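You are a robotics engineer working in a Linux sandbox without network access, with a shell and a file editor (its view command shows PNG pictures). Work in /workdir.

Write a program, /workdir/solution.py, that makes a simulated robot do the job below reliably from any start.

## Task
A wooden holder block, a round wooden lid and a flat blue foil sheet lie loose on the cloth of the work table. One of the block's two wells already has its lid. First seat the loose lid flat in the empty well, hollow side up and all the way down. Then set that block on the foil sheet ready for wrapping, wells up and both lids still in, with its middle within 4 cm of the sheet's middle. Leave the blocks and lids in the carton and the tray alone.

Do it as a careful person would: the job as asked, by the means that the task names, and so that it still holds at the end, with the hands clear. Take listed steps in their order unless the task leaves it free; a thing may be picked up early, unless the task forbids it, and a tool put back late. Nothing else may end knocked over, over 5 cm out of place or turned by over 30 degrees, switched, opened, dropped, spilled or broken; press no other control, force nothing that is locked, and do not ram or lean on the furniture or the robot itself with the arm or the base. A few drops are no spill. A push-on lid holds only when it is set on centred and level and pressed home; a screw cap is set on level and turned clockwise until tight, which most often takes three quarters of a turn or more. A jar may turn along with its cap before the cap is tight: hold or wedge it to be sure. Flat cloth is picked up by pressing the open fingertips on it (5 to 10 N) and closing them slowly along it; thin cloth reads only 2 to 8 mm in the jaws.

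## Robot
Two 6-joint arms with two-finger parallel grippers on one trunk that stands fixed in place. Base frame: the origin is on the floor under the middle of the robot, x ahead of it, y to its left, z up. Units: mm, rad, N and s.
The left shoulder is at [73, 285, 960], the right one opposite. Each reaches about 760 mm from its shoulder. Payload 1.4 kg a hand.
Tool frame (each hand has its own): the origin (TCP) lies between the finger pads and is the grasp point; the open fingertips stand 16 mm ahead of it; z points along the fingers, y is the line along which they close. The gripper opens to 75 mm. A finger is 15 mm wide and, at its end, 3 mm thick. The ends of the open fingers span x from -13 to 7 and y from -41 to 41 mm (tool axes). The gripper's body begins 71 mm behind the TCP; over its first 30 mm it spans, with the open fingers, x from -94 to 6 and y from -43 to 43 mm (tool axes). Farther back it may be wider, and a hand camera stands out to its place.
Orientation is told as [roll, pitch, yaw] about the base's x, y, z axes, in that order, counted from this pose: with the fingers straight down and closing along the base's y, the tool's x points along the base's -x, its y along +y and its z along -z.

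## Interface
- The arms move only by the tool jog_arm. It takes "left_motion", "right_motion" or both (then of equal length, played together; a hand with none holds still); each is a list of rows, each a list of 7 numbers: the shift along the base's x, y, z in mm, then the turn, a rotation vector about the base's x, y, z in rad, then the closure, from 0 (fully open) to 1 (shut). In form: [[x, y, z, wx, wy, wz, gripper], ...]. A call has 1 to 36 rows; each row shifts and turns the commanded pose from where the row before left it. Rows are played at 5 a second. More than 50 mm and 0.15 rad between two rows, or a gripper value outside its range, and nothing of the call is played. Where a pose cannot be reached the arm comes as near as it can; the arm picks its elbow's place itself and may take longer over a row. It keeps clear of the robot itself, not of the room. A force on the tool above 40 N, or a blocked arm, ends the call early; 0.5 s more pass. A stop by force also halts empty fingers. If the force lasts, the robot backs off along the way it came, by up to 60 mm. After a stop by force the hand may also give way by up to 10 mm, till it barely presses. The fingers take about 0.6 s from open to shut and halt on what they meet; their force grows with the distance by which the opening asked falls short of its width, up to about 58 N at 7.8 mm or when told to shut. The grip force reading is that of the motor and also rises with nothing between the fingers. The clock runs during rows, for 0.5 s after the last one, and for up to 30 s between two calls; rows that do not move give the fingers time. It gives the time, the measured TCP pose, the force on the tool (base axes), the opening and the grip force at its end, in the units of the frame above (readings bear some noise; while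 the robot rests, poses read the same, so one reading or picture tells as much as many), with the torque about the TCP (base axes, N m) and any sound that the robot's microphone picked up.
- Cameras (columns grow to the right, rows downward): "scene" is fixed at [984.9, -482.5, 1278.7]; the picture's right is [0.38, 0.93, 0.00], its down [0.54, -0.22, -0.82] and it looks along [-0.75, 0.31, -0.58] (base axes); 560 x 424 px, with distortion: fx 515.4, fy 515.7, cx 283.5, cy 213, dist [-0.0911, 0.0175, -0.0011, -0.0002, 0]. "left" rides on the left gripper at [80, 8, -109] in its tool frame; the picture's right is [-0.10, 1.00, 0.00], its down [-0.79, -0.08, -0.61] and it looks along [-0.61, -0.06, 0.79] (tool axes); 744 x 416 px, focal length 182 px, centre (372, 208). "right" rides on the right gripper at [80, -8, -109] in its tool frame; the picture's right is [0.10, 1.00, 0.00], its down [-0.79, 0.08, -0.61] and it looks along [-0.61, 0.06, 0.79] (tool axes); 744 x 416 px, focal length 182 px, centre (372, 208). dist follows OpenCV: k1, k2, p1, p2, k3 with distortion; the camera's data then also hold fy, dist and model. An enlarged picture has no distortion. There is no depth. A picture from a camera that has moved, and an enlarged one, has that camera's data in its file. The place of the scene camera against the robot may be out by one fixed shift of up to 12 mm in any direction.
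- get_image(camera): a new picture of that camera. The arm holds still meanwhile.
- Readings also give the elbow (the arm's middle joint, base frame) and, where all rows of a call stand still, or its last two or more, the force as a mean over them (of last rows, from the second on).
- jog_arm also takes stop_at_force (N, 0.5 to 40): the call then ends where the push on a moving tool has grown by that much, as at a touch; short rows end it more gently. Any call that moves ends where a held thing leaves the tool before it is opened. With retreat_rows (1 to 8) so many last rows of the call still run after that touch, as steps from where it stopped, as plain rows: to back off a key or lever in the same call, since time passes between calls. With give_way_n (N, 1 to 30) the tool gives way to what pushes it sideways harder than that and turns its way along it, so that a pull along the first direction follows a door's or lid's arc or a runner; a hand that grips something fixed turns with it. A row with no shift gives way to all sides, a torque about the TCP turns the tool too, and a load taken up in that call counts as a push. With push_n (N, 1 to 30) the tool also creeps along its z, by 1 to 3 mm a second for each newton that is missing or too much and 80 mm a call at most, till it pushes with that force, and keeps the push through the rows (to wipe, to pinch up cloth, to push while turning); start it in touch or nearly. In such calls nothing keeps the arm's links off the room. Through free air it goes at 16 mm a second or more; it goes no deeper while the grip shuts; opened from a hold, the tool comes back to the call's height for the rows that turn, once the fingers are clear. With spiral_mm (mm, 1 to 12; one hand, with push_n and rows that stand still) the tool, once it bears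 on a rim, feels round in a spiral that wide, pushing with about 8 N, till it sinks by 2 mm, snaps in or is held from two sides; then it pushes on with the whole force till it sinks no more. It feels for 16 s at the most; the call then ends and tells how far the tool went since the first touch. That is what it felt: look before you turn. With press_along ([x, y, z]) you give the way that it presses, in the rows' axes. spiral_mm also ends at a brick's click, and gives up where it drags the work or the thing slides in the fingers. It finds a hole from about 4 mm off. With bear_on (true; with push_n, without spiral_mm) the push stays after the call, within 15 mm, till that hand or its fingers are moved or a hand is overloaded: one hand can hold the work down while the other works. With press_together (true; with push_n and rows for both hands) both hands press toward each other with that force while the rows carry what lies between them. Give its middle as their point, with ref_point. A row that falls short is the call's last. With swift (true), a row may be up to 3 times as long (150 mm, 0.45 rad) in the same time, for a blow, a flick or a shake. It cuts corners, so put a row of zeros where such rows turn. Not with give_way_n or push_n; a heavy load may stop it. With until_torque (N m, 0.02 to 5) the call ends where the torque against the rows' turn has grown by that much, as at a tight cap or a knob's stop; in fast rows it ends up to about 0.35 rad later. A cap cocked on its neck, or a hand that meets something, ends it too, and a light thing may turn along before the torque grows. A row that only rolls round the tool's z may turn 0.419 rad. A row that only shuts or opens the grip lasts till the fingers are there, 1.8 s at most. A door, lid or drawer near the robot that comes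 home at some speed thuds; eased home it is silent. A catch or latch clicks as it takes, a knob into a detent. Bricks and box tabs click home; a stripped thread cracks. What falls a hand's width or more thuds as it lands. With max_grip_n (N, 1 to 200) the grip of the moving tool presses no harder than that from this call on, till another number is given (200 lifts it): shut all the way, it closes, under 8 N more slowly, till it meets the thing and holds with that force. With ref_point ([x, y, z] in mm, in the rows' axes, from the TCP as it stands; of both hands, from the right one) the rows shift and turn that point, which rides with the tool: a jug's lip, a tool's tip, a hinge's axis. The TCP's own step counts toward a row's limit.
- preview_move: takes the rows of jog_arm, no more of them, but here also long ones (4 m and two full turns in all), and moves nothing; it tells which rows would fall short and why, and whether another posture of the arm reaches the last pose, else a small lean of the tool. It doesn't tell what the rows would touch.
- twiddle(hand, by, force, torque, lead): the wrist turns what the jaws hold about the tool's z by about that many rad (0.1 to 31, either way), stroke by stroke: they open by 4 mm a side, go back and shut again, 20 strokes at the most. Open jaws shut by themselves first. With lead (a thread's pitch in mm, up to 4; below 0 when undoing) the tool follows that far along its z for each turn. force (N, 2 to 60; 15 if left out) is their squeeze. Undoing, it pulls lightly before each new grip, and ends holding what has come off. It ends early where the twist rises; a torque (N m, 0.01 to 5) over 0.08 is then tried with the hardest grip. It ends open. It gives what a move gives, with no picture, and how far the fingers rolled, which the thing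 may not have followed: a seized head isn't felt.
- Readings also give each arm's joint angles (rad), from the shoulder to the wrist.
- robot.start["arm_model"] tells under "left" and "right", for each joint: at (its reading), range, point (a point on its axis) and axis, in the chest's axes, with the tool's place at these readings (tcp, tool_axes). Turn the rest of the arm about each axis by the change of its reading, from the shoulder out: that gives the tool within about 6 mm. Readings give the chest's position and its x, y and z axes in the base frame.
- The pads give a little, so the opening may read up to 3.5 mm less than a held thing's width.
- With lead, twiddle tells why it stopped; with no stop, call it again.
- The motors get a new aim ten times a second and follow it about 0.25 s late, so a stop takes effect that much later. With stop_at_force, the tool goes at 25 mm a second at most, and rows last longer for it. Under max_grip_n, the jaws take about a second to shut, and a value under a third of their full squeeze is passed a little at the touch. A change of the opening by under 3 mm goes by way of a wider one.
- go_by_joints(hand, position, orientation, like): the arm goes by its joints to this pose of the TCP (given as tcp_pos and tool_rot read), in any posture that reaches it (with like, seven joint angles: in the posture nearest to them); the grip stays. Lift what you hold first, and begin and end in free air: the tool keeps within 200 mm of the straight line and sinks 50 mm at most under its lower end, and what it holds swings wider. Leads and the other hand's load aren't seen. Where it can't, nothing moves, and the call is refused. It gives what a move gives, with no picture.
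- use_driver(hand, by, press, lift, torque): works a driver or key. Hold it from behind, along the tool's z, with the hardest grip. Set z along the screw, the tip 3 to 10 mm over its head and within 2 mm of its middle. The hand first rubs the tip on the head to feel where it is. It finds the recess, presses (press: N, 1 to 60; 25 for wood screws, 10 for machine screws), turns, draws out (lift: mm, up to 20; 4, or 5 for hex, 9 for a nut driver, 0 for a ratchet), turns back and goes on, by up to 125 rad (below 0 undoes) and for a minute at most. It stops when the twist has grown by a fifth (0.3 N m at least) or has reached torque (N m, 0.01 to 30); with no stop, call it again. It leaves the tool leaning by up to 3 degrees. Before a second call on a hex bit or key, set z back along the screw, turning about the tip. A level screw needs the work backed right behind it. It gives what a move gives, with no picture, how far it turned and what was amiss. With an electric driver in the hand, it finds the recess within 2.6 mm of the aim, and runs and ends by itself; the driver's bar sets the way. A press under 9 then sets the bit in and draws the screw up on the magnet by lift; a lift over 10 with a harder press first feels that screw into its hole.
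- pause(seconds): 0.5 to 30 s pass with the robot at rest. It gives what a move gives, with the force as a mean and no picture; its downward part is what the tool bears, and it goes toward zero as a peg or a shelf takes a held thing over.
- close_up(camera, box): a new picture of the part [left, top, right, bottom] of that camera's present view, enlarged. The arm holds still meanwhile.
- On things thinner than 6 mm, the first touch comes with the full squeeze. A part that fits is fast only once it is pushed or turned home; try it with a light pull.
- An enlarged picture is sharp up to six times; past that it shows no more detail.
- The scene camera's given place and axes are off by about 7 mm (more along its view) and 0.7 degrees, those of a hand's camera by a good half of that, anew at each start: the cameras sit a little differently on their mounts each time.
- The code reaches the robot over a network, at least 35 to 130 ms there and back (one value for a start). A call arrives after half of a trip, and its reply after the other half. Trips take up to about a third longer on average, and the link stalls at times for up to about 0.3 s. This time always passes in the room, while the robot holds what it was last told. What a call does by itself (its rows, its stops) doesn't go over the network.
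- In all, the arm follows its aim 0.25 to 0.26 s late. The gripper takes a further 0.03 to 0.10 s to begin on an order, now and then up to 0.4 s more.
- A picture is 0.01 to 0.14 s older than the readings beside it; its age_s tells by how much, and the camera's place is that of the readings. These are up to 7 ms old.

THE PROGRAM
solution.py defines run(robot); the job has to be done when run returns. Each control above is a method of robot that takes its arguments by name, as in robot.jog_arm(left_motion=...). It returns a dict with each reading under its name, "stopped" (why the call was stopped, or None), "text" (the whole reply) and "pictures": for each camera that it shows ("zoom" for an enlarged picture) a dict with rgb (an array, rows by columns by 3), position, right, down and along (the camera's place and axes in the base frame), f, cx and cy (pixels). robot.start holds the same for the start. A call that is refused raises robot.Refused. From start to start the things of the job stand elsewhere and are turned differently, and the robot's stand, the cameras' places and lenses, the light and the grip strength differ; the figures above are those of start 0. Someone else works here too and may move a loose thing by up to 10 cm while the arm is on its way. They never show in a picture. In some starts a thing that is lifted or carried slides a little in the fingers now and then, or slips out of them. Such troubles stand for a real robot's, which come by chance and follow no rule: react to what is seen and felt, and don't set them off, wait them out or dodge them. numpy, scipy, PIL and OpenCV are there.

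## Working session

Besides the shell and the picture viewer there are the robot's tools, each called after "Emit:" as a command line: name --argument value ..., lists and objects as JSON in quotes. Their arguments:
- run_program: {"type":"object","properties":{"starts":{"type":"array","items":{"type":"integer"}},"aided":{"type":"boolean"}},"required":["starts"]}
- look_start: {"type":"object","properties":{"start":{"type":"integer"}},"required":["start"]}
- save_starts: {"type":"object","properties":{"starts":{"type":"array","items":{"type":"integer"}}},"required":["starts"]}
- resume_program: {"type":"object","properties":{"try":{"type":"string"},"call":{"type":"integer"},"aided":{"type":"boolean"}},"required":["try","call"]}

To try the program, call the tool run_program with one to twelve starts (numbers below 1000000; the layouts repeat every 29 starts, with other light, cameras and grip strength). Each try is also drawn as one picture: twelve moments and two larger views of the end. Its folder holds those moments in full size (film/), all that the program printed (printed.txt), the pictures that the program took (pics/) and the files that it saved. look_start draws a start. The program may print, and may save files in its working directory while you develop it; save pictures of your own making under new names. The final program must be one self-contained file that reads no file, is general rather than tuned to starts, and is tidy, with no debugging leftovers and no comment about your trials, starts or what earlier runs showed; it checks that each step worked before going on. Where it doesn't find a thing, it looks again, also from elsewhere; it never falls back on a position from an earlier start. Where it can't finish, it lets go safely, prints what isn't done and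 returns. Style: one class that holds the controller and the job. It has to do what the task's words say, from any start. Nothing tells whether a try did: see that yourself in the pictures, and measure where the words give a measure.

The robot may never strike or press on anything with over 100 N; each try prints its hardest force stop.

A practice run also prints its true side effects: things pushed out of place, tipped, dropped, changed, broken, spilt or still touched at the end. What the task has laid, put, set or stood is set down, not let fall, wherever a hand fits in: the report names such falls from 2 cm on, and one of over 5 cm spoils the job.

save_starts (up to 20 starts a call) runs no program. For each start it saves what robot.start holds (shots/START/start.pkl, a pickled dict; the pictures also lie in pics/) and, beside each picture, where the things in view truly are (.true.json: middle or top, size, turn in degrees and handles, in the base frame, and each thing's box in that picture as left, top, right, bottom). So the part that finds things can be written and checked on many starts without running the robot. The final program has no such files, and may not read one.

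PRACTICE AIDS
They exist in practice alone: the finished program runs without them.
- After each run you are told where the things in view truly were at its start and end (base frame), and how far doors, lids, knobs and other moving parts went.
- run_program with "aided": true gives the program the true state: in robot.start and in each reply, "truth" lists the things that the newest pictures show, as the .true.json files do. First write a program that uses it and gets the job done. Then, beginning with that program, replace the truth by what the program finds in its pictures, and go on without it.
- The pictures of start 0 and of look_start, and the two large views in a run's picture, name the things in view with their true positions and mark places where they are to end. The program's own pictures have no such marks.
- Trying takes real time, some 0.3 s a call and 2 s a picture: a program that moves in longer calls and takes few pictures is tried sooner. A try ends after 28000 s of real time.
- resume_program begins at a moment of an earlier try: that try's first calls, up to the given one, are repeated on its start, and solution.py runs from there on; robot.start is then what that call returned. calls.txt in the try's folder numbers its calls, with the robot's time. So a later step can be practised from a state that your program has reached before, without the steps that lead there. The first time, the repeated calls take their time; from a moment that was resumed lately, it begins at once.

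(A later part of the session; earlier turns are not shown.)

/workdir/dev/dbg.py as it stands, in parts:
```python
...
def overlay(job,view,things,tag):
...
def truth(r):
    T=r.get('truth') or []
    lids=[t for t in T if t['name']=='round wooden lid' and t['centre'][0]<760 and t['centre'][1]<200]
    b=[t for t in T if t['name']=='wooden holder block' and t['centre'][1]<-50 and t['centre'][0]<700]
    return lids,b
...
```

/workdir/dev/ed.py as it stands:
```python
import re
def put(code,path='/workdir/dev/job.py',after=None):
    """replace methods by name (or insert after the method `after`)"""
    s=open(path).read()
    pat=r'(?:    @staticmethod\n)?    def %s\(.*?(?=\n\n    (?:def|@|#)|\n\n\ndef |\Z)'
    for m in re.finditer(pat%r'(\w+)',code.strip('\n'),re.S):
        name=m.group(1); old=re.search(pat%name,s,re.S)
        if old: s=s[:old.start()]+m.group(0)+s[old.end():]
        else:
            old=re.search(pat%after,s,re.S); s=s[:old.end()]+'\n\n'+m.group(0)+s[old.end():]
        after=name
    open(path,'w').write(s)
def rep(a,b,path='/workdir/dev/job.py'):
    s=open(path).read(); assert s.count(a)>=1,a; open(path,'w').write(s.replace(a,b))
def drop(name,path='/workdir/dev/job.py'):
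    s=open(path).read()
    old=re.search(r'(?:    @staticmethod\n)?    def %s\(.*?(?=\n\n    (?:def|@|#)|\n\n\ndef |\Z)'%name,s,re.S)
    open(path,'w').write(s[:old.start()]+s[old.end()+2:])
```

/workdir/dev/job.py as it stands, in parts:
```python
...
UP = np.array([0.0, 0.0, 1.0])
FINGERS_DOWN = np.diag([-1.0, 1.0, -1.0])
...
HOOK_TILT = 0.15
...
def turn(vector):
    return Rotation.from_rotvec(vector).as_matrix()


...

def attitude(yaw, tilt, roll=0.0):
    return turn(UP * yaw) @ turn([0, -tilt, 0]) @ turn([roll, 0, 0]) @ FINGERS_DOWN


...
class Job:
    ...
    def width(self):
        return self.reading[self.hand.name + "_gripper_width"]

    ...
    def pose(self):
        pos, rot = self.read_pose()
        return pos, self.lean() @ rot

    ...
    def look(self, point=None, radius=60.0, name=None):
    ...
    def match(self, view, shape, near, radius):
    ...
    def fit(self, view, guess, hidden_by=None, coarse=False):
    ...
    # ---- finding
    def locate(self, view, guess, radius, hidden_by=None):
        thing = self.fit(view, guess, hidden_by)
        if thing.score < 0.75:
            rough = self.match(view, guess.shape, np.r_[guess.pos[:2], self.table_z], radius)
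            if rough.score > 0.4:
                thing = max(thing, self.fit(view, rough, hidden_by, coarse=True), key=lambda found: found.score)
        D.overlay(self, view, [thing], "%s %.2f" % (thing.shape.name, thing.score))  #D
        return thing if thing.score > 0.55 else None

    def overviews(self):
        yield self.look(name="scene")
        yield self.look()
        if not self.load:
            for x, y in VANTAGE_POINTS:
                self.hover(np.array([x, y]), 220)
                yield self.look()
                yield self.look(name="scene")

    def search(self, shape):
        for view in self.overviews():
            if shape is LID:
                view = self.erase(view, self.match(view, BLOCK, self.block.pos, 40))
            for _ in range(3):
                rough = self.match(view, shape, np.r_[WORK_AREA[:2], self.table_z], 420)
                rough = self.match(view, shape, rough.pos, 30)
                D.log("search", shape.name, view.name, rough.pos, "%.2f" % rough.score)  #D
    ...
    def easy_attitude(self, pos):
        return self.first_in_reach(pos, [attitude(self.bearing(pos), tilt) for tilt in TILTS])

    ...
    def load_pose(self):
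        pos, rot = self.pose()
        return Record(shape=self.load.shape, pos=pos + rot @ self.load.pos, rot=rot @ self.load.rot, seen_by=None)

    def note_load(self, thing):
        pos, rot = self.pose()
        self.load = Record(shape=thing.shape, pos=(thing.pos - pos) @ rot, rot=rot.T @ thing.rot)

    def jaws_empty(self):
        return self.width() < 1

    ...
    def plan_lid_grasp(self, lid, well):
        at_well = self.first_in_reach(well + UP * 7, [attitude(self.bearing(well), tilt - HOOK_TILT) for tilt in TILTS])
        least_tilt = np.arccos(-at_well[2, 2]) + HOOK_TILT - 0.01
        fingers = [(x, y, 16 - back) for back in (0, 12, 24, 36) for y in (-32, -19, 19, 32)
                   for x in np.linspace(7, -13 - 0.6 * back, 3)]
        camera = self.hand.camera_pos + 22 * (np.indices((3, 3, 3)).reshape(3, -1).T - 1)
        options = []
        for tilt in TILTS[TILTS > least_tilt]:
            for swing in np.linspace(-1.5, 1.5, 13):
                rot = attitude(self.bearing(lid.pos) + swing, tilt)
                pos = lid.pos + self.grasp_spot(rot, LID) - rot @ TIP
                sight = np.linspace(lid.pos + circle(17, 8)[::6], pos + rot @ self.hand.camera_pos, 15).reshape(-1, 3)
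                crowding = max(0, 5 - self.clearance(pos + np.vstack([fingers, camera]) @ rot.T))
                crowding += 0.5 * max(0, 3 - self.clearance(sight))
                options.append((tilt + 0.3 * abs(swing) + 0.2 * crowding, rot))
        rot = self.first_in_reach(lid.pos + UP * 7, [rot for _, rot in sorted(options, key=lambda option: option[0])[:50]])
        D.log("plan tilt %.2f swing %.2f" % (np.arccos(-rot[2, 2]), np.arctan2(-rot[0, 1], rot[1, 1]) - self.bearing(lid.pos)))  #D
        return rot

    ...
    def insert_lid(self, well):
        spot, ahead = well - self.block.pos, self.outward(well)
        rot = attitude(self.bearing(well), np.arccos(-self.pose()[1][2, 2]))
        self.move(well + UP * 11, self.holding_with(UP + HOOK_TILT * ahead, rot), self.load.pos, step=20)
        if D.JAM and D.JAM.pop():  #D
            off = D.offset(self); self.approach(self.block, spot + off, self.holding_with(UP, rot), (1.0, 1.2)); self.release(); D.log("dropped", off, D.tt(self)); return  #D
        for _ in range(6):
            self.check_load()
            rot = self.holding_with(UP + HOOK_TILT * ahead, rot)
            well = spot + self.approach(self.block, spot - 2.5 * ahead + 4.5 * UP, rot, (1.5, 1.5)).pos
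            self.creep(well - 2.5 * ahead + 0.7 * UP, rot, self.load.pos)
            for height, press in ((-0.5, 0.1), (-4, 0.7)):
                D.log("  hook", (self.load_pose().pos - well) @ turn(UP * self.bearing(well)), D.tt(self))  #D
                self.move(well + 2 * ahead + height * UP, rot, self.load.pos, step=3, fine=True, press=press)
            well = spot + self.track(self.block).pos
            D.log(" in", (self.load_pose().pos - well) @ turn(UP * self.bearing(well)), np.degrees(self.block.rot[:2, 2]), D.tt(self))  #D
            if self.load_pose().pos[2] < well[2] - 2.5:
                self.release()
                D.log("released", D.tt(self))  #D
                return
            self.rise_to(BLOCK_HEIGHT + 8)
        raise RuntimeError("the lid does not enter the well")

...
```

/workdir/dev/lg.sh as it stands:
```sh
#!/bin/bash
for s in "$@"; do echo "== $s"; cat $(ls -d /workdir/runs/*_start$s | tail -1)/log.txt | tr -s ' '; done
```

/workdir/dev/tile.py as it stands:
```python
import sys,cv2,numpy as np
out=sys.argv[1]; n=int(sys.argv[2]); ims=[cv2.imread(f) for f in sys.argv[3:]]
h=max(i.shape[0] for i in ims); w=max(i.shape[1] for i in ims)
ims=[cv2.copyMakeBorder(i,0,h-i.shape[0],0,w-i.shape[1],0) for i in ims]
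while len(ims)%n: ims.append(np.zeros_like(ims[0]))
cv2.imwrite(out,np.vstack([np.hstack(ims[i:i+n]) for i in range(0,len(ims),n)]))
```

```bash
cd /workdir && cat > dev/j.py <<'E'
import pickle,glob,sys,numpy as np
sys.path.insert(0,'dev'); import dbg
seen={}
for f in sorted(glob.glob('runs/*/hist.pkl')):
    s=int(f.split('start')[1].split('/')[0])
    try: st,h=pickle.load(open(f,'rb'))
    except Exception as e: continue
    if not st.get('truth'): continue
    seen.setdefault(s,[])
    prev={}
    def items(r):
        l,b=dbg.truth(r); o={}
        l=[t for t in l if t['centre'][2]<728]
        if l:o['lid']=np.array(l[0]['centre'])
        if b and b[0]['centre'][2]<738:o['block']=np.array(b[0]['centre'])
        fo=[t for t in r.get('truth') or [] if t['name'].startswith('foil wrapping') and t['centre'][1]<0]
        if fo:o['foil']=np.array(fo[0]['centre'])
        return o
    prev=items(st); held=False; out=[]
    for c,k,r in h:
        if r.get('right_gripper_width',75)<48: 
            prev={k:v for k,v in prev.items() if k=='foil' or np.linalg.norm(v[:2]-np.array(r['right_tcp_pos'][:2]))>25}
        for n,p in items(r).items():
            if n in prev and np.linalg.norm(p-prev[n])>15: out.append((c,n,prev[n],p,np.round(r['right_tcp_pos'])))
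            prev[n]=p
    if out: seen[s].append((f.split('/')[1],out[0]))
print(sorted(seen))
for s,v in sorted(seen.items()):
    for x in v[-3:]: print(s,x)
E
python3 dev/j.py | cut -c1-220; dev/lg.sh 14 | cut -c1-150 | grep -v "open\|lid?" | sed -n '28,50p'; dev/lg.sh 16 | tail -8
```

```text
[0, 1, 2, 3, 4, 5, 6, 7, 8, 9, 10, 11, 13, 14, 17, 18, 19, 20, 21, 22, 23, 24, 25, 26, 27, 28, 101]
0 ('019_start0', (17, 'foil', array([ 515., -440.,  721.]), array([ 462., -503.,  722.]), array([ 527., -444.,  773.])))
2 ('019_start2', (46, 'block', array([ 473., -434.,  737.]), array([ 473., -462.,  737.]), array([ 473., -442.,  746.])))
4 ('018_start4', (113, 'block', array([ 533., -441.,  737.]), array([ 532., -417.,  737.]), array([ 532., -452.,  748.])))
4 ('027_start4', (26, 'block', array([ 529., -434.,  737.]), array([ 527., -453.,  737.]), array([ 529., -445.,  750.])))
21 ('021_start21', (16, 'lid', array([ 349., -135.,  725.]), array([ 312., -210.,  725.]), array([ 345., -134.,  761.])))
22 ('027_start22', (35, 'block', array([ 518., -439.,  736.]), array([ 503., -433.,  737.]), array([ 504., -450.,  746.])))
24 ('021_start24', (98, 'lid', array([ 374., -464.,  726.]), array([ 371., -418.,  726.]), array([ 410., -440.,  812.])))
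24 ('028_start24', (88, 'block', array([ 422., -435.,  737.]), array([ 398., -462.,  737.]), array([ 304., -248., 1068.])))
27 ('028_start27', (23, 'block', array([ 520., -383.,  737.]), array([ 525., -357.,  737.]), array([ 520., -398.,  764.])))
c47 block [ 565.4 -191.7 728.3] [ 0.1 -0.2] 0.94 seen [ 566.4 -192.7 727.7] lid[621, 39, 725]t0 ock[565, -200, 736]t0 T0
c48 search lid scene [622. 48. 728.3] 0.91
c49 found [620.5 49. 726. ] 0.95
c49 plan tilt 0.75 swing 0.00
c51 hollow 0.84
c51 plan tilt 0.75 swing -0.00
c53 miss [ -8.1 10. -67.1] 0.95
c55 miss [ 0.8 2.8 -19.4] 0.90
c57 miss [ 4.1 0.6 -0.8] 0.80
c59 miss [0.8 0.5 1.9] 0.82
c61 miss [-0.7 -0.2 -1.9] 0.79
c63 miss [ 0.7 -0.3 -1. ] 0.81
c65 load [ 9.8 0.2 22.9] [ 0.6 -0.1] 0.73 36.5
Setback: the lid sits badly in the fingers
c67 lid[618, 38, 749]t1 ock[565, -200, 736]t0 T0
c71 down [614.7 55. 766.6] [-2.5, -1.6, 1.7] lid[619, 39, 755]t0 ock[565, -200, 736]t0 T0
c72 down [613.8 53.8 753.2] [-2.1, -1.3, 1.2] lid[618, 39, 741]t1 ock[565, -200, 736]t0 T0
c73 down [613.8 55.5 742.5] [-0.2, -1.2, 1.4] lid[619, 39, 731]t0 ock[565, -200, 736]t0 T0
c74 down [615.3 55. 737.1] [-7.2, -4.3, 3.7] lid[620, 40, 725]t0 ock[565, -200, 736]t0 T0
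c75 down [616.6 56.8 737.1] [-8.5, -5.8, 3.8] lid[621, 41, 726]t0 ock[565, -200, 736]t0 T0
c76 down [618.8 58.8 736.8] [4.1, 2.0, 3.5] lid[624, 42, 725]t0 ock[565, -200, 736]t0 T0
c84 block [ 566.5 -194.6 729.9] [ 0. -0.1] 0.94 seen [ 565.4 -191.7 728.3] lid[624, 43, 725]t0 ock[565, -200, 736]t0 T0
c85 search lid scene [626. 50. 729.8] 0.92
c9 lid? [-21.1 0.4 14. 0. -5.7] h15.7 0.74
c10 search lid scene [556. -2. 723.4] 0.67
c11 found [557.6 -11. 716.1] 0.96
c11 plan tilt 0.75 swing -0.00
c13 hollow 0.69
c13 plan tilt 0.75 swing 0.00
c15 miss [ -2.2 17.4 -57.6] 0.90
c17 miss [ -1.7 -1.4 -16.6] 0.97
```

```bash
cd /workdir && dev/lg.sh 21 | cut -c1-150 | grep -v "open\|lid?" | sed -n '1,22p'; grep -v "open\|lid?" runs/021_start21/log.txt | head -16 | cut -c1-150;  python3 dev/tile.py dev/m.png 2 runs/037_start16/o019_lid.jpg runs/037_start16/o017_lid.jpg runs/037_start14/o067_load.jpg runs/037_start14/o065_load.jpg; grep -l "no longer where" runs/*/log.txt
```

```text
== 21
c3 search block scene [ 480. -252. 720.] 0.95
c4 found [ 479. -253.4 717.4] 0.98
tips [ 4.7 -0.1 11.9] [3.4 3.6] 0.23
c9 block [ 465.2 -248. 720.6] [ 0.1 -0. ] 0.92 seen [ 479. -253.4 717.4] lid[349, -135, 725]t0 ock[465, -250, 736]t0 T0
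c10 search lid scene [ 350. -132. 720.6] 0.93
c11 found [ 349.1 -132.2 718.6] 0.96
c11 plan tilt 0.20 swing 0.00
c13 plan tilt 0.20 swing 0.00
c15 miss [ -6.4 0.4 -74.5] 0.93
c17 miss [ 1.9 -0.3 -19.5] 0.97
c19 miss [ 1.4 -0.3 -2.9] 0.95
c21 miss [0.5 0.2 0.9] 0.95
c23 load [ 4. 0.1 20.7] [ 0.7 -0. ] 0.93 36.5
c25 load [ 3.8 0.1 21. ] [ 0.4 -0.1] 0.88 36.5
c27 load [ 4.1 0.1 20.6] [8.4 1.5] 0.78 36.5
c28 miss [-4.1 -3.1 -7.5] 0.93
c30 miss [ 2.4 -0.5 1. ] 0.88
c32 miss [-0. -0. 0.4] 0.88
c33 hook [-2.7 -0.4 0.6] lid[464, -230, 760]t8 ock[465, -250, 736]t0 T0
c34 hook [ 0.8 0.4 -0.9] lid[467, -229, 758]t7 ock[465, -250, 736]t0 T0
c36 in [ 0.4 -0.2 -2.7] [-0.1 0.2] lid[467, -229, 756]t7 ock[466, -250, 736]t0 T0
c3 search block scene [ 480. -252.  720.] 0.95
c4  found [ 479.  -253.4  717.4] 0.98
tips [ 4.7 -0.1 11.9] [3.4 3.6] 0.23
c9 block [ 465.  -247.7  719.7] [ 0.1 -0.1] 0.92 seen [ 479.  -253.4  717.4] lid[349, -135, 725]t0 ock[465, -250, 736]t0
c10 search lid scene [ 350.  -132.   719.8] 0.92
c11  found [ 349.2 -131.7  718.2] 0.97
c11 plan tilt 0.20 swing 0.00
c13 plan tilt 0.20 swing -0.00
c15   miss [ -6.    0.8 -73.5] 0.93
Setback: the lid is no longer where it was seen
c17 lid[312, -210, 725]t0 ock[465, -250, 736]t0
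c22 block [ 464.7 -250.5  719.6] [ 0.1 -0.1] 0.93 seen [ 465.  -247.7  719.7] lid[312, -210, 725]t0 ock[465, -250, 736]t0
c23 search lid scene [ 312.  -206.   719.6] 0.92
c24  found [ 311.5 -206.6  717.8] 0.94
c24 plan tilt 0.20 swing -0.00
c26 plan tilt 0.20 swing 0.00
runs/010_start1/log.txt
runs/016_start0/log.txt
runs/016_start1/log.txt
runs/019_start0/log.txt
runs/019_start2/log.txt
runs/019_start4/log.txt
runs/021_start21/log.txt
runs/021_start24/log.txt
```

View /workdir/dev/m.png

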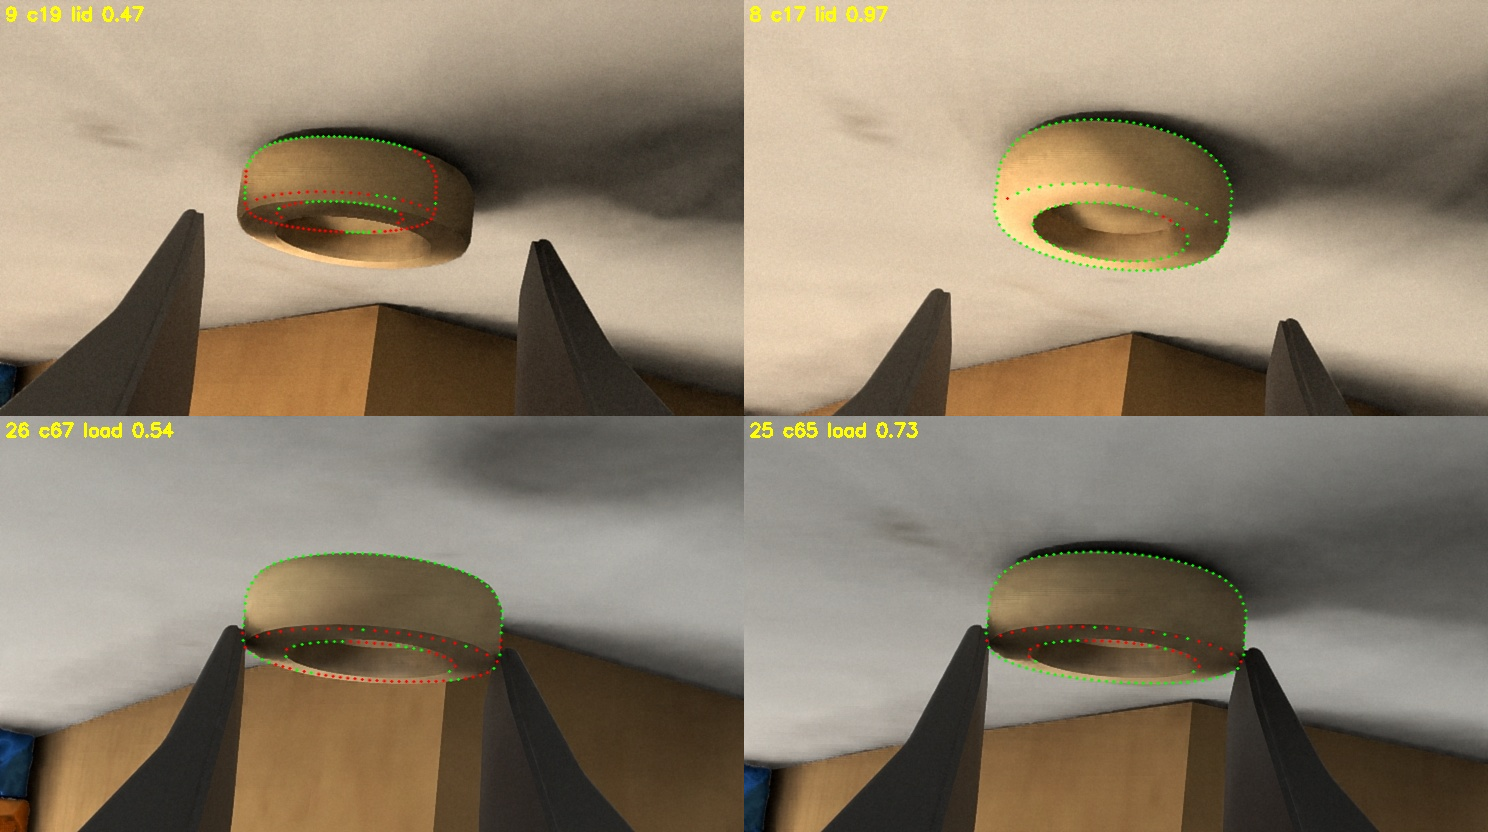

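```bash
cd /workdir && cat > dev/e10.py <<'E'
from ed import *
put('''
    def refit(self, view, guess, hidden_by=None):
        thing = self.fit(view, guess, hidden_by)
        if thing.score < 0.75:
            other = self.fit(view, self.fit(view, guess, hidden_by, coarse=True), hidden_by, coarse=True)
            if other.score > thing.score + 0.1:
                return other
        return thing
''',after='fit')
put('''
    def locate(self, view, guess, radius, hidden_by=None):
        thing = self.refit(view, guess, hidden_by)
        if thing.score < 0.75:
            rough = self.match(view, guess.shape, np.r_[guess.pos[:2], self.table_z], radius)
            if rough.score > 0.4:
                thing = max(thing, self.fit(view, rough, hidden_by, coarse=True), key=lambda found: found.score)
        D.overlay(self, view, [thing], "%s %.2f" % (thing.shape.name, thing.score))  #D
        return thing if thing.score > 0.55 else None

    def check_load(self):
        load = self.load_pose()
        if self.jaws_empty():
            raise RuntimeError(f"the {load.shape.name} is not in the fingers")
        view = self.look(load.pos + UP * load.shape.height / 2, load.shape.radius + 12)
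        seen = self.refit(view, load)
        D.overlay(self, view, [seen], "load %.2f" % seen.score)  #D
        shift = np.linalg.norm(seen.pos - load.pos)
        if seen.score < (0.35 if shift < 2 else 0.55):
            raise RuntimeError(f"the {load.shape.name} sits badly in the fingers")
        self.note_load(seen)
        D.log("  load", self.load.pos, np.degrees(seen.rot[:2, 2]), "%.2f" % seen.score, self.width())  #D
        if shift > 8 or seen.rot[:, 2] @ load.rot[:, 2] < np.cos(0.2):
            raise RuntimeError(f"the {load.shape.name} has slid in the fingers")
''')
rep("""        least_tilt = np.arccos(-at_well[2, 2]) + HOOK_TILT - 0.01
""","""        least_tilt = max(tilt_of(at_well) + HOOK_TILT, tilt_of(self.easy_attitude(lid.pos + UP * 7))) - 0.01
""")
rep("np.arccos(-self.pose()[1][2, 2])","tilt_of(self.pose()[1])")
rep('''def attitude(yaw, tilt, roll=0.0):
    return turn(UP * yaw) @ turn([0, -tilt, 0]) @ turn([roll, 0, 0]) @ FINGERS_DOWN
''','''def attitude(yaw, tilt):
    return turn(UP * yaw) @ turn([0, -tilt, 0]) @ FINGERS_DOWN


def tilt_of(rot):
    return np.arctan2(np.hypot(*rot[:2, 2]), -rot[2, 2])
''')
E
PYTHONPATH=dev python3 dev/e10.py; cp dev/job.py solution.py; grep -h "hollow" runs/03[67]*/log.txt | awk '{print $3}' | sort | tr '\n' ' '
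```

```text
0.69 0.71 0.71 0.76 0.78 0.78 0.80 0.84 0.91 0.91 0.93 0.96 0.96 0.96 0.98 1.00 1.00 
```

Emit:
run_program --starts '[14,20,16,25]' --aided true

```text
start 14: the program ran to its end; ended at 161 s after 155 calls; force stops 0; side effects: none; picture: runs/038_start14/film.png
truly, at the start (base frame, mm): round wooden lid middle [554.0, 18.0, 725.0], turned -13.0 degrees; block top [565.0, -179.0, 735.0], turned -90.0 degrees; wooden holder block middle [565.0, -200.0, 736.0], turned -90.0 degrees; foil wrapping sheet middle [515.0, -390.0, 721.0], its own corners [[430.0, -305.0, 720.0], [441.0, -481.0, 722.0], [599.0, -475.0, 720.0], [590.0, -296.0, 720.0]], 100% lying open; round wooden lid middle [565.0, -222.0, 740.0], turned -90.0 degrees; tape roll middle [760.0, -511.0, 782.0], turned to 0.0 degrees (shut 0.0, open 360.0); tape dispenser middle [766.0, -512.0, 756.0], turned -91.0 degrees
truly, at the end (base frame, mm): round wooden lid middle [519.0, -359.0, 741.0], turned -35.0 degrees; block top [519.0, -359.0, 735.0], turned -91.0 degrees; wooden holder block middle [519.0, -380.0, 737.0], turned -91.0 degrees; foil wrapping sheet middle [515.0, -389.0, 721.0], its own corners [[431.0, -304.0, 720.0], [441.0, -481.0, 721.0], [600.0, -473.0, 720.0], [589.0, -295.0, 720.0]], 100% lying open; round wooden lid middle [518.0, -402.0, 741.0], turned -92.0 degrees
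truly, parts that move: tape roll turns from 0 (shut) to 360 (open) degrees: 0 at the start, 0 to 0 on the way, 0 at the end; gift box lid turns from 0 (shut) to 100 (open) degrees: -0 at the start, -0 to -0 on the way, -0 at the end; near storage box clip turns from 0 (shut) to 70 (open) degrees: 0 at the start, 0 to 0 on the way, 0 at the end
scen lid [613.  51. 727.] c 42|Setback: stopped in row 10 (right hand): the held thing left the tool;|Done: both lids are seated and the block stands in the middle of the f calls 155 t 160.9

start 20: the program ran to its end; ended at 120 s after 120 calls; force stops 0; side effects: none; picture: runs/038_start20/film.png
truly, at the start (base frame, mm): round wooden lid middle [545.0, 49.0, 725.0], turned 86.0 degrees; block top [515.0, -179.0, 735.0], turned -90.0 degrees; wooden holder block middle [515.0, -200.0, 736.0], turned -90.0 degrees; foil wrapping sheet middle [465.0, -390.0, 721.0], its own corners [[380.0, -305.0, 720.0], [391.0, -481.0, 722.0], [549.0, -475.0, 720.0], [540.0, -296.0, 720.0]], 100% lying open; round wooden lid middle [515.0, -222.0, 740.0], turned -90.0 degrees
truly, at the end (base frame, mm): round wooden lid middle [476.0, -360.0, 741.0], turned 72.0 degrees; block top [476.0, -360.0, 735.0], turned -90.0 degrees; wooden holder block middle [476.0, -382.0, 737.0], turned -90.0 degrees; foil wrapping sheet middle [465.0, -390.0, 721.0], its own corners [[381.0, -305.0, 720.0], [391.0, -482.0, 721.0], [550.0, -475.0, 720.0], [540.0, -296.0, 720.0]], 100% lying open; round wooden lid middle [476.0, -403.0, 741.0], turned -91.0 degrees; tape strip middle [636.0, -485.0, 786.0], turned -91.0 degrees; tape strip middle [635.0, -536.0, 786.0], turned -91.0 degrees
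truly, parts that move: tape roll turns from 0 (shut) to 360 (open) degrees: 0 at the start, 0 to 0 on the way, 0 at the end; gift box lid turns from 0 (shut) to 100 (open) degrees: -0 at the start, -0 to -0 on the way, -0 at the end
scen lid [592.  82. 723.] c 41|Done: both lids are seated and the block stands in the middle of the f calls 120 t 120.4

start 16: the program ran to its end; ended at 139 s after 132 calls; force stops 0; side effects: none; picture: runs/038_start16/film.png
truly, at the start (base frame, mm): round wooden lid middle [554.0, -8.0, 725.0], turned 150.0 degrees; block top [515.0, -229.0, 735.0], turned -90.0 degrees; wooden holder block middle [515.0, -250.0, 736.0], turned -90.0 degrees; foil wrapping sheet middle [465.0, -440.0, 721.0], its own corners [[380.0, -355.0, 720.0], [391.0, -531.0, 722.0], [549.0, -525.0, 720.0], [540.0, -346.0, 720.0]], 100% lying open; round wooden lid middle [515.0, -272.0, 740.0], turned -90.0 degrees; long unfinished wooden box middle [695.0, 450.0, 749.0], turned -90.0 degrees; foil wrapping sheet middle [460.0, 700.0, 721.0], its own corners [[388.0, 795.0, 721.0], [374.0, 616.0, 720.0], [534.0, 605.0, 720.0], [545.0, 783.0, 721.0]], 100% lying open; wooden holder block middle [685.0, 225.0, 741.0], turned -82.0 degrees; square unfinished wooden box middle [778.0, 408.0, 806.0], turned -90.0 degrees; low unfinished wooden box middle [774.0, 508.0, 806.0], turned -90.0 degrees; square unfinished wooden box middle [778.0, 408.0, 751.0], turned -90.0 degrees; low unfinished wooden box middle [774.0, 508.0, 751.0], turned -90.0 degrees; wooden holder block middle [774.0, 265.0, 741.0], turned -179.0 degrees
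truly, at the end (base frame, mm): round wooden lid middle [483.0, -408.0, 741.0], turned 134.0 degrees; block top [483.0, -409.0, 735.0], turned -92.0 degrees; wooden holder block middle [482.0, -430.0, 737.0], turned -92.0 degrees; foil wrapping sheet middle [465.0, -440.0, 721.0], its own corners [[381.0, -354.0, 720.0], [390.0, -532.0, 721.0], [549.0, -525.0, 720.0], [540.0, -346.0, 720.0]], 100% lying open; round wooden lid middle [482.0, -451.0, 741.0], turned -92.0 degrees; tape strip middle [636.0, -535.0, 786.0], turned -91.0 degrees
truly, parts that move: tape roll turns from 0 (shut) to 360 (open) degrees: 0 at the start, 0 to 0 on the way, 0 at the end; gift box lid turns from 0 (shut) to 100 (open) degrees: -0 at the start, -0 to -0 on the way, -0 at the end; near storage box clip turns from 0 (shut) to 70 (open) degrees: 0 at the start, 0 to 0 on the way, 0 at the end
scen lid [630.  23. 724.] c 43|Setback: the lid is no longer where it was seen|Done: both lids are seated and the block stands in the middle of the f calls 132 t 139.2

start 25: the program ran to its end; ended at 133 s after 122 calls; force stops 0; side effects: none; picture: runs/038_start25/film.png
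truly, at the start (base frame, mm): round wooden lid middle [609.0, -82.0, 725.0], turned -91.0 degrees; block top [565.0, -229.0, 735.0], turned -90.0 degrees; wooden holder block middle [565.0, -250.0, 736.0], turned -90.0 degrees; foil wrapping sheet middle [515.0, -440.0, 721.0], its own corners [[430.0, -355.0, 720.0], [441.0, -531.0, 722.0], [599.0, -525.0, 720.0], [590.0, -346.0, 720.0]], 100% lying open; round wooden lid middle [565.0, -272.0, 740.0], turned -90.0 degrees; foil wrapping sheet middle [510.0, 700.0, 721.0], its own corners [[438.0, 795.0, 721.0], [424.0, 616.0, 720.0], [584.0, 605.0, 720.0], [595.0, 783.0, 721.0]], 100% lying open; long unfinished wooden box middle [745.0, 450.0, 749.0], turned -90.0 degrees; square unfinished wooden box middle [828.0, 408.0, 806.0], turned -90.0 degrees
truly, at the end (base frame, mm): round wooden lid middle [523.0, -410.0, 741.0], turned -112.0 degrees; block top [522.0, -410.0, 735.0], turned -90.0 degrees; wooden holder block middle [522.0, -431.0, 737.0], turned -90.0 degrees; foil wrapping sheet middle [515.0, -440.0, 721.0], its own corners [[430.0, -355.0, 720.0], [441.0, -532.0, 721.0], [601.0, -524.0, 720.0], [590.0, -346.0, 720.0]], 100% lying open; round wooden lid middle [523.0, -453.0, 741.0], turned -86.0 degrees
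truly, parts that move: tape roll turns from 0 (shut) to 360 (open) degrees: 0 at the start, 0 to 0 on the way, 0 at the end; gift box lid turns from 0 (shut) to 100 (open) degrees: -0 at the start, -0 to -0 on the way, -0 at the end; near storage box clip turns from 0 (shut) to 70 (open) degrees: 0 at the start, 0 to 0 on the way, 0 at the end
scen lid [681. -93. 724.] c 39|Done: both lids are seated and the block stands in the middle of the f calls 122 t 133.3
```

```bash
cd /workdir && dev/lg.sh 16 | cut -c1-150 | grep -v "open\|lid?" | grep -B9 -A3 Setback; echo "block 70 100 1.2 0.6" > dev/SCEN; cmp dev/job.py solution.py
```

```text
c45 search block scene [ 516. -244. 723.9] 0.77
c46 found [ 517.1 -248.7 724.4] 0.97
c49 block [ 516.4 -247. 723.8] [ 0.1 -0.3] 0.94 seen [ 517.1 -248.7 724.4] lid[637, 17, 725]t0 ock[515, -250, 736]t0 T0
c50 search lid scene [636. 24. 724.] 0.56
c51 found [639.9 15.9 717.2] 0.92
c51 plan tilt 0.75 swing -0.00
c53 hollow 0.69
c53 plan tilt 0.75 swing 0.00
c55 miss [ -7.1 15.1 -62.7] 0.90
Setback: the lid is no longer where it was seen
c57 lid[549, 49, 725]t0 ock[515, -250, 736]t0 T0
c62 block [ 516.5 -250. 724.5] [ 0.1 -0.3] 0.91 seen [ 516.4 -247. 723.8] lid[549, 49, 725]t0 ock[515, -250, 736]t0 T0
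c63 search lid scene [550. 56. 724.5] 0.70
```

Emit:
run_program --starts '[0,13,28,2,6]' --aided true

```text
start 0: the program ran to its end; ended at 112 s after 116 calls; force stops 0; side effects: none; picture: runs/039_start0/film.png
truly, at the start (base frame, mm): round wooden lid middle [518.0, -120.0, 725.0], turned -68.0 degrees; block top [565.0, -229.0, 735.0], turned -90.0 degrees; wooden holder block middle [565.0, -250.0, 736.0], turned -90.0 degrees; foil wrapping sheet middle [515.0, -440.0, 721.0], its own corners [[430.0, -355.0, 720.0], [441.0, -531.0, 722.0], [599.0, -525.0, 720.0], [590.0, -346.0, 720.0]], 100% lying open; round wooden lid middle [565.0, -272.0, 740.0], turned -90.0 degrees
truly, at the end (base frame, mm): round wooden lid middle [537.0, -415.0, 741.0], turned -87.0 degrees; block top [537.0, -415.0, 735.0], turned -122.0 degrees; wooden holder block middle [526.0, -433.0, 737.0], turned -122.0 degrees; foil wrapping sheet middle [516.0, -440.0, 721.0], its own corners [[431.0, -354.0, 720.0], [441.0, -532.0, 721.0], [600.0, -525.0, 720.0], [591.0, -346.0, 720.0]], 100% lying open; round wooden lid middle [515.0, -452.0, 741.0], turned -122.0 degrees
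truly, parts that move: tape roll turns from 0 (shut) to 360 (open) degrees: 0 at the start, 0 to 0 on the way, 0 at the end; gift box lid turns from 0 (shut) to 100 (open) degrees: -0 at the start, -0 to -0 on the way, -0 at the end; near storage box clip turns from 0 (shut) to 70 (open) degrees: 0 at the start, 0 to 0 on the way, 0 at the end
scen block [ 647. -283.  726.] c 39|Done: both lids are seated and the block stands in the middle of the f calls 116 t 111.8

start 13: the program ran to its end; ended at 122 s after 117 calls; force stops 0; side effects: none; picture: runs/039_start13/film.png
truly, at the start (base frame, mm): round wooden lid middle [467.0, -25.0, 725.0], turned -64.0 degrees; block top [565.0, -179.0, 735.0], turned -90.0 degrees; wooden holder block middle [565.0, -200.0, 736.0], turned -90.0 degrees; foil wrapping sheet middle [515.0, -390.0, 721.0], its own corners [[430.0, -305.0, 720.0], [441.0, -481.0, 722.0], [599.0, -475.0, 720.0], [590.0, -296.0, 720.0]], 100% lying open; round wooden lid middle [565.0, -222.0, 740.0], turned -90.0 degrees; foil wrapping sheet middle [510.0, 750.0, 721.0], its own corners [[438.0, 845.0, 721.0], [425.0, 666.0, 720.0], [584.0, 655.0, 720.0], [595.0, 833.0, 721.0]], 100% lying open; wooden holder block middle [735.0, 275.0, 741.0], turned -82.0 degrees
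truly, at the end (base frame, mm): round wooden lid middle [507.0, -356.0, 741.0], turned -80.0 degrees; block top [507.0, -356.0, 735.0], turned -70.0 degrees; wooden holder block middle [514.0, -377.0, 737.0], turned -70.0 degrees; foil wrapping sheet middle [515.0, -390.0, 721.0], its own corners [[431.0, -305.0, 720.0], [441.0, -482.0, 721.0], [600.0, -475.0, 720.0], [590.0, -296.0, 720.0]], 100% lying open; round wooden lid middle [520.0, -397.0, 741.0], turned -72.0 degrees
truly, parts that move: tape roll turns from 0 (shut) to 360 (open) degrees: 0 at the start, 0 to 0 on the way, 0 at the end; gift box lid turns from 0 (shut) to 100 (open) degrees: -0 at the start, -0 to -0 on the way, -0 at the end
scen block [ 614. -108.  728.] c 39|Done: both lids are seated and the block stands in the middle of the f calls 117 t 121.8

start 28: the program ran to its end; ended at 103 s after 117 calls; force stops 0; side effects: none; picture: runs/039_start28/film.png
truly, at the start (base frame, mm): round wooden lid middle [417.0, -130.0, 725.0], turned -88.0 degrees; block top [565.0, -229.0, 735.0], turned -90.0 degrees; wooden holder block middle [565.0, -250.0, 736.0], turned -90.0 degrees; foil wrapping sheet middle [515.0, -440.0, 721.0], its own corners [[430.0, -355.0, 720.0], [441.0, -531.0, 722.0], [599.0, -525.0, 720.0], [590.0, -346.0, 720.0]], 100% lying open; round wooden lid middle [565.0, -272.0, 740.0], turned -90.0 degrees; tape strip middle [686.0, -535.0, 786.0], turned -91.0 degrees; tape strip middle [685.0, -586.0, 786.0], turned -91.0 degrees
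truly, at the end (base frame, mm): round wooden lid middle [519.0, -417.0, 741.0], turned -106.0 degrees; block top [519.0, -417.0, 735.0], turned -92.0 degrees; wooden holder block middle [519.0, -438.0, 737.0], turned -92.0 degrees; foil wrapping sheet middle [515.0, -440.0, 721.0], its own corners [[431.0, -355.0, 720.0], [440.0, -532.0, 721.0], [600.0, -526.0, 720.0], [590.0, -346.0, 720.0]], 100% lying open; round wooden lid middle [518.0, -459.0, 741.0], turned -94.0 degrees
truly, parts that move: tape roll turns from 0 (shut) to 360 (open) degrees: 0 at the start, 0 to 0 on the way, 0 at the end; gift box lid turns from 0 (shut) to 100 (open) degrees: -0 at the start, -0 to -0 on the way, -0 at the end; near storage box clip turns from 0 (shut) to 70 (open) degrees: 0 at the start, 0 to 0 on the way, 0 at the end
scen block [ 615. -169.  721.] c 29|Done: both lids are seated and the block stands in the middle of the f calls 117 t 102.7

start 2: the program ran to its end; ended at 114 s after 111 calls; force stops 0; side effects: none; picture: runs/039_start2/film.png
truly, at the start (base frame, mm): round wooden lid middle [427.0, -228.0, 725.0], turned 175.0 degrees; block top [515.0, -229.0, 735.0], turned -90.0 degrees; wooden holder block middle [515.0, -250.0, 736.0], turned -90.0 degrees; foil wrapping sheet middle [465.0, -440.0, 721.0], its own corners [[380.0, -355.0, 720.0], [391.0, -531.0, 722.0], [549.0, -525.0, 720.0], [540.0, -346.0, 720.0]], 100% lying open; round wooden lid middle [515.0, -272.0, 740.0], turned -90.0 degrees; tape strip middle [636.0, -535.0, 786.0], turned -91.0 degrees; tape strip middle [636.0, -586.0, 786.0], turned -91.0 degrees; tape roll middle [710.0, -561.0, 782.0], turned to 0.0 degrees (shut 0.0, open 360.0)
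truly, at the end (base frame, mm): round wooden lid middle [458.0, -410.0, 741.0], turned 168.0 degrees; block top [458.0, -410.0, 735.0], turned -68.0 degrees; wooden holder block middle [466.0, -430.0, 737.0], turned -68.0 degrees; foil wrapping sheet middle [465.0, -438.0, 721.0], its own corners [[383.0, -351.0, 720.0], [390.0, -529.0, 721.0], [549.0, -524.0, 720.0], [540.0, -346.0, 721.0]], 100% lying open; round wooden lid middle [474.0, -451.0, 741.0], turned -67.0 degrees; tape strip middle [636.0, -535.0, 786.0], turned -91.0 degrees
truly, parts that move: tape roll turns from 0 (shut) to 360 (open) degrees: 0 at the start, 0 to 0 on the way, 0 at the end; gift box lid turns from 0 (shut) to 100 (open) degrees: -0 at the start, -0 to -0 on the way, -0 at the end; near storage box clip turns from 0 (shut) to 70 (open) degrees: 0 at the start, 0 to 0 on the way, 0 at the end
scen block [ 587. -279.  720.] c 34|Done: both lids are seated and the block stands in the middle of the f calls 111 t 114.1

start 6: the program ran to its end; ended at 117 s after 125 calls; force stops 0; side effects: none; picture: runs/039_start6/film.png
truly, at the start (base frame, mm): round wooden lid middle [525.0, -44.0, 725.0], turned -20.0 degrees; block top [565.0, -279.0, 735.0], turned -90.0 degrees; wooden holder block middle [565.0, -300.0, 736.0], turned -90.0 degrees; foil wrapping sheet middle [515.0, -490.0, 721.0], its own corners [[430.0, -405.0, 720.0], [441.0, -581.0, 722.0], [599.0, -575.0, 720.0], [590.0, -396.0, 720.0]], 100% lying open; foil wrapping sheet middle [510.0, 650.0, 721.0], its own corners [[438.0, 745.0, 721.0], [425.0, 566.0, 720.0], [584.0, 555.0, 720.0], [595.0, 733.0, 721.0]], 100% lying open; round wooden lid middle [565.0, -322.0, 740.0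], turned -90.0 degrees; long unfinished wooden box middle [745.0, 400.0, 749.0], turned -90.0 degrees; wooden holder block middle [735.0, 175.0, 741.0], turned -82.0 degrees; square unfinished wooden box middle [828.0, 358.0, 806.0], turned -90.0 degrees; low unfinished wooden box middle [824.0, 458.0, 806.0], turned -90.0 degrees
truly, at the end (base frame, mm): round wooden lid middle [531.0, -469.0, 741.0], turned -49.0 degrees; block top [531.0, -469.0, 735.0], turned -99.0 degrees; wooden holder block middle [528.0, -491.0, 737.0], turned -99.0 degrees; foil wrapping sheet middle [516.0, -485.0, 721.0], its own corners [[441.0, -391.0, 720.0], [432.0, -568.0, 721.0], [591.0, -578.0, 720.0], [600.0, -400.0, 720.0]], 100% lying open; round wooden lid middle [524.0, -512.0, 741.0], turned -99.0 degrees
truly, parts that move: tape roll turns from 0 (shut) to 360 (open) degrees: 0 at the start, 0 to 0 on the way, 0 at the end; gift box lid turns from 0 (shut) to 100 (open) degrees: -0 at the start, -0 to -0 on the way, -0 at the end; near storage box clip turns from 0 (shut) to 70 (open) degrees: 0 at the start, 0 to 0 on the way, 0 at the end
scen block [ 645. -333.  722.] c 40|Done: both lids are seated and the block stands in the middle of the f calls 125 t 116.5
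```

```bash
cd /workdir && cat dev/f.py; python3 dev/f.py 6 2; dev/lg.sh 6 | cut -c1-150 | grep -v "open \|lid?" | tail -22; dev/lg.sh 2 | cut -c1-150 | grep -v "open \|lid?" | tail -16
```

```text
import pickle,sys,glob,numpy as np
sys.path.insert(0,'/workdir/dev'); import dbg as D
for s in sys.argv[1:]:
    f=sorted(glob.glob(f'/workdir/runs/*_start{s}/hist.pkl'))[-1]; st,H=pickle.load(open(f,'rb')); p=None
    for c,k,r in H:
        t=[t for t in r['truth'] if t['name'].startswith('foil w') and t['centre'][1]<0]
        if not t: continue
        q=np.array(t[0]['own_corners'])
        if p is None or abs(q-p).max()>1: print(s,c,r['time'],r['right_gripper_width'],r['right_force'][2],[b['centre'] for b in D.truth(r)[1]],t[0]['top_z'],'' if p is None else (q-p).astype(int).tolist())
        p=q
6 1 2.0 75.0 -0.5 [[565.0, -300.0, 736.0]] 727.0 
6 114 103.8 2.5 3.0 [[528.0, -490.0, 737.0]] 728.0 [[10, 13, 0], [-7, 13, -1], [-8, -2, 1], [10, -4, 0]]
2 1 3.6 74.9 -0.7 [[515.0, -250.0, 736.0]] 727.0 
2 99 98.7 2.6 2.2 [[464.0, -429.0, 737.0]] 725.0 [[2, 2, 0], [-1, 1, 0], [0, 1, 0], [0, 1, 0]]
c90 foil scene [ 524.5 -491.8] [157.3 181.2]
c90 pinch tilt 0.55
c93 miss [ -0.7 2.3 -35.6] 0.95
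c95 miss [ -0.9 0.1 -11. ] 0.86
c97 miss [ 0.7 -0.3 -1. ] 0.80
c98 miss [ 0.7 -0.3 -8.9] 0.79
c100 miss [0.6 1.1 1. ] 0.77
c102 miss [0.3 1.1 1. ] 0.77
c104 miss [-0. 1.1 0.1] 0.76
c106 load [16.8 0.1 41.1] [-0.1 -0.2] 0.76 2.5
c106 pinched [-5.7 0.6 28.2] lid[649, -308, 741]t0 ock[646, -329, 737]t0 T0
c108 load [16.8 0.1 41.1] [ 0.8 -0.1] 0.75 2.5
c109 over [ 524.3 -492.1 741.1] lid[529, -467, 758]t1 ock[525, -489, 754]t1 T1
c110 foil scene [ 520.5 -491.7] [161.5 182.6]
c111 load [16.9 -0. 40.9] [0.3 0.1] 0.79 2.5
c112 down [ 522.4 -489.9 730.1] [-0.1, 0.0, 2.5] lid[527, -467, 748]t1 ock[523, -488, 744]t1 T1
c113 down [ 521.5 -491.1 724. ] [-3.7, 2.7, 2.2] lid[527, -467, 741]t2 ock[523, -488, 737]t2 T2
c114 down [ 526.6 -493. 723.4] [-1.0, 0.2, 3.0] lid[531, -469, 741]t0 ock[528, -490, 737]t0 T0
c116 set lid[531, -469, 741]t0 ock[528, -491, 737]t0 T0
c121 block [ 527.5 -492.1 721.9] [-0. -0.] 0.92 seen [ 526.6 -493. 723.4] lid[531, -469, 741]t0 ock[528, -491, 737]t0 T0
c122 foil scene [ 517.5 -488.2] [163.7 185.5]
Done: both lids are seated and the block stands in the middle of the foil sheet.
c86 miss [ 0.1 0.6 -8.1] 0.89
c88 miss [ 0. 0.6 -2. ] 0.85
c90 miss [1. 0.6 0.6] 0.85
c92 load [ 9. 0.2 42.3] [ 0.1 -0.4] 0.84 2.6
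c92 pinched [-5.8 -2.7 27.6] lid[581, -256, 741]t1 ock[588, -277, 737]t0 T0
c94 load [ 9. 0.1 42.3] [ 1.4 -0.1] 0.84 2.6
c95 over [ 463.3 -431.5 735.3] lid[455, -408, 754]t1 ock[463, -428, 750]t1 T1
c96 foil scene [ 466.2 -438.5] [161.3 182.8]
c97 load [ 9.2 -0.1 41.9] [0.6 0.4] 0.81 2.6
c98 down [ 461.7 -431. 723.9] [-3.8, 2.0, 1.4] lid[454, -408, 743]t1 ock[461, -428, 739]t1 T1
c99 down [ 464.5 -432.3 721.7] [-4.2, 1.9, 2.2] lid[456, -409, 741]t1 ock[464, -429, 737]t1 T1
c100 down [ 466.4 -433.3 721.1] [-0.2, 0.6, 3.1] lid[458, -410, 741]t0 ock[466, -430, 737]t0 T0
c102 set lid[458, -410, 741]t0 ock[466, -430, 737]t0 T0
c107 block [ 466.7 -432.6 721.1] [-0.1 0.1] 0.94 seen [ 466.4 -433.3 721.1] lid[458, -410, 741]t0 ock[466, -430, 737]t0 T0
c108 foil scene [ 467.1 -436.7] [161.3 182.1]
Done: both lids are seated and the block stands in the middle of the foil sheet.
```

```bash
cd /workdir && echo "lid 8 22 1.0 near" > dev/SCEN
```

```text
(no output)
```

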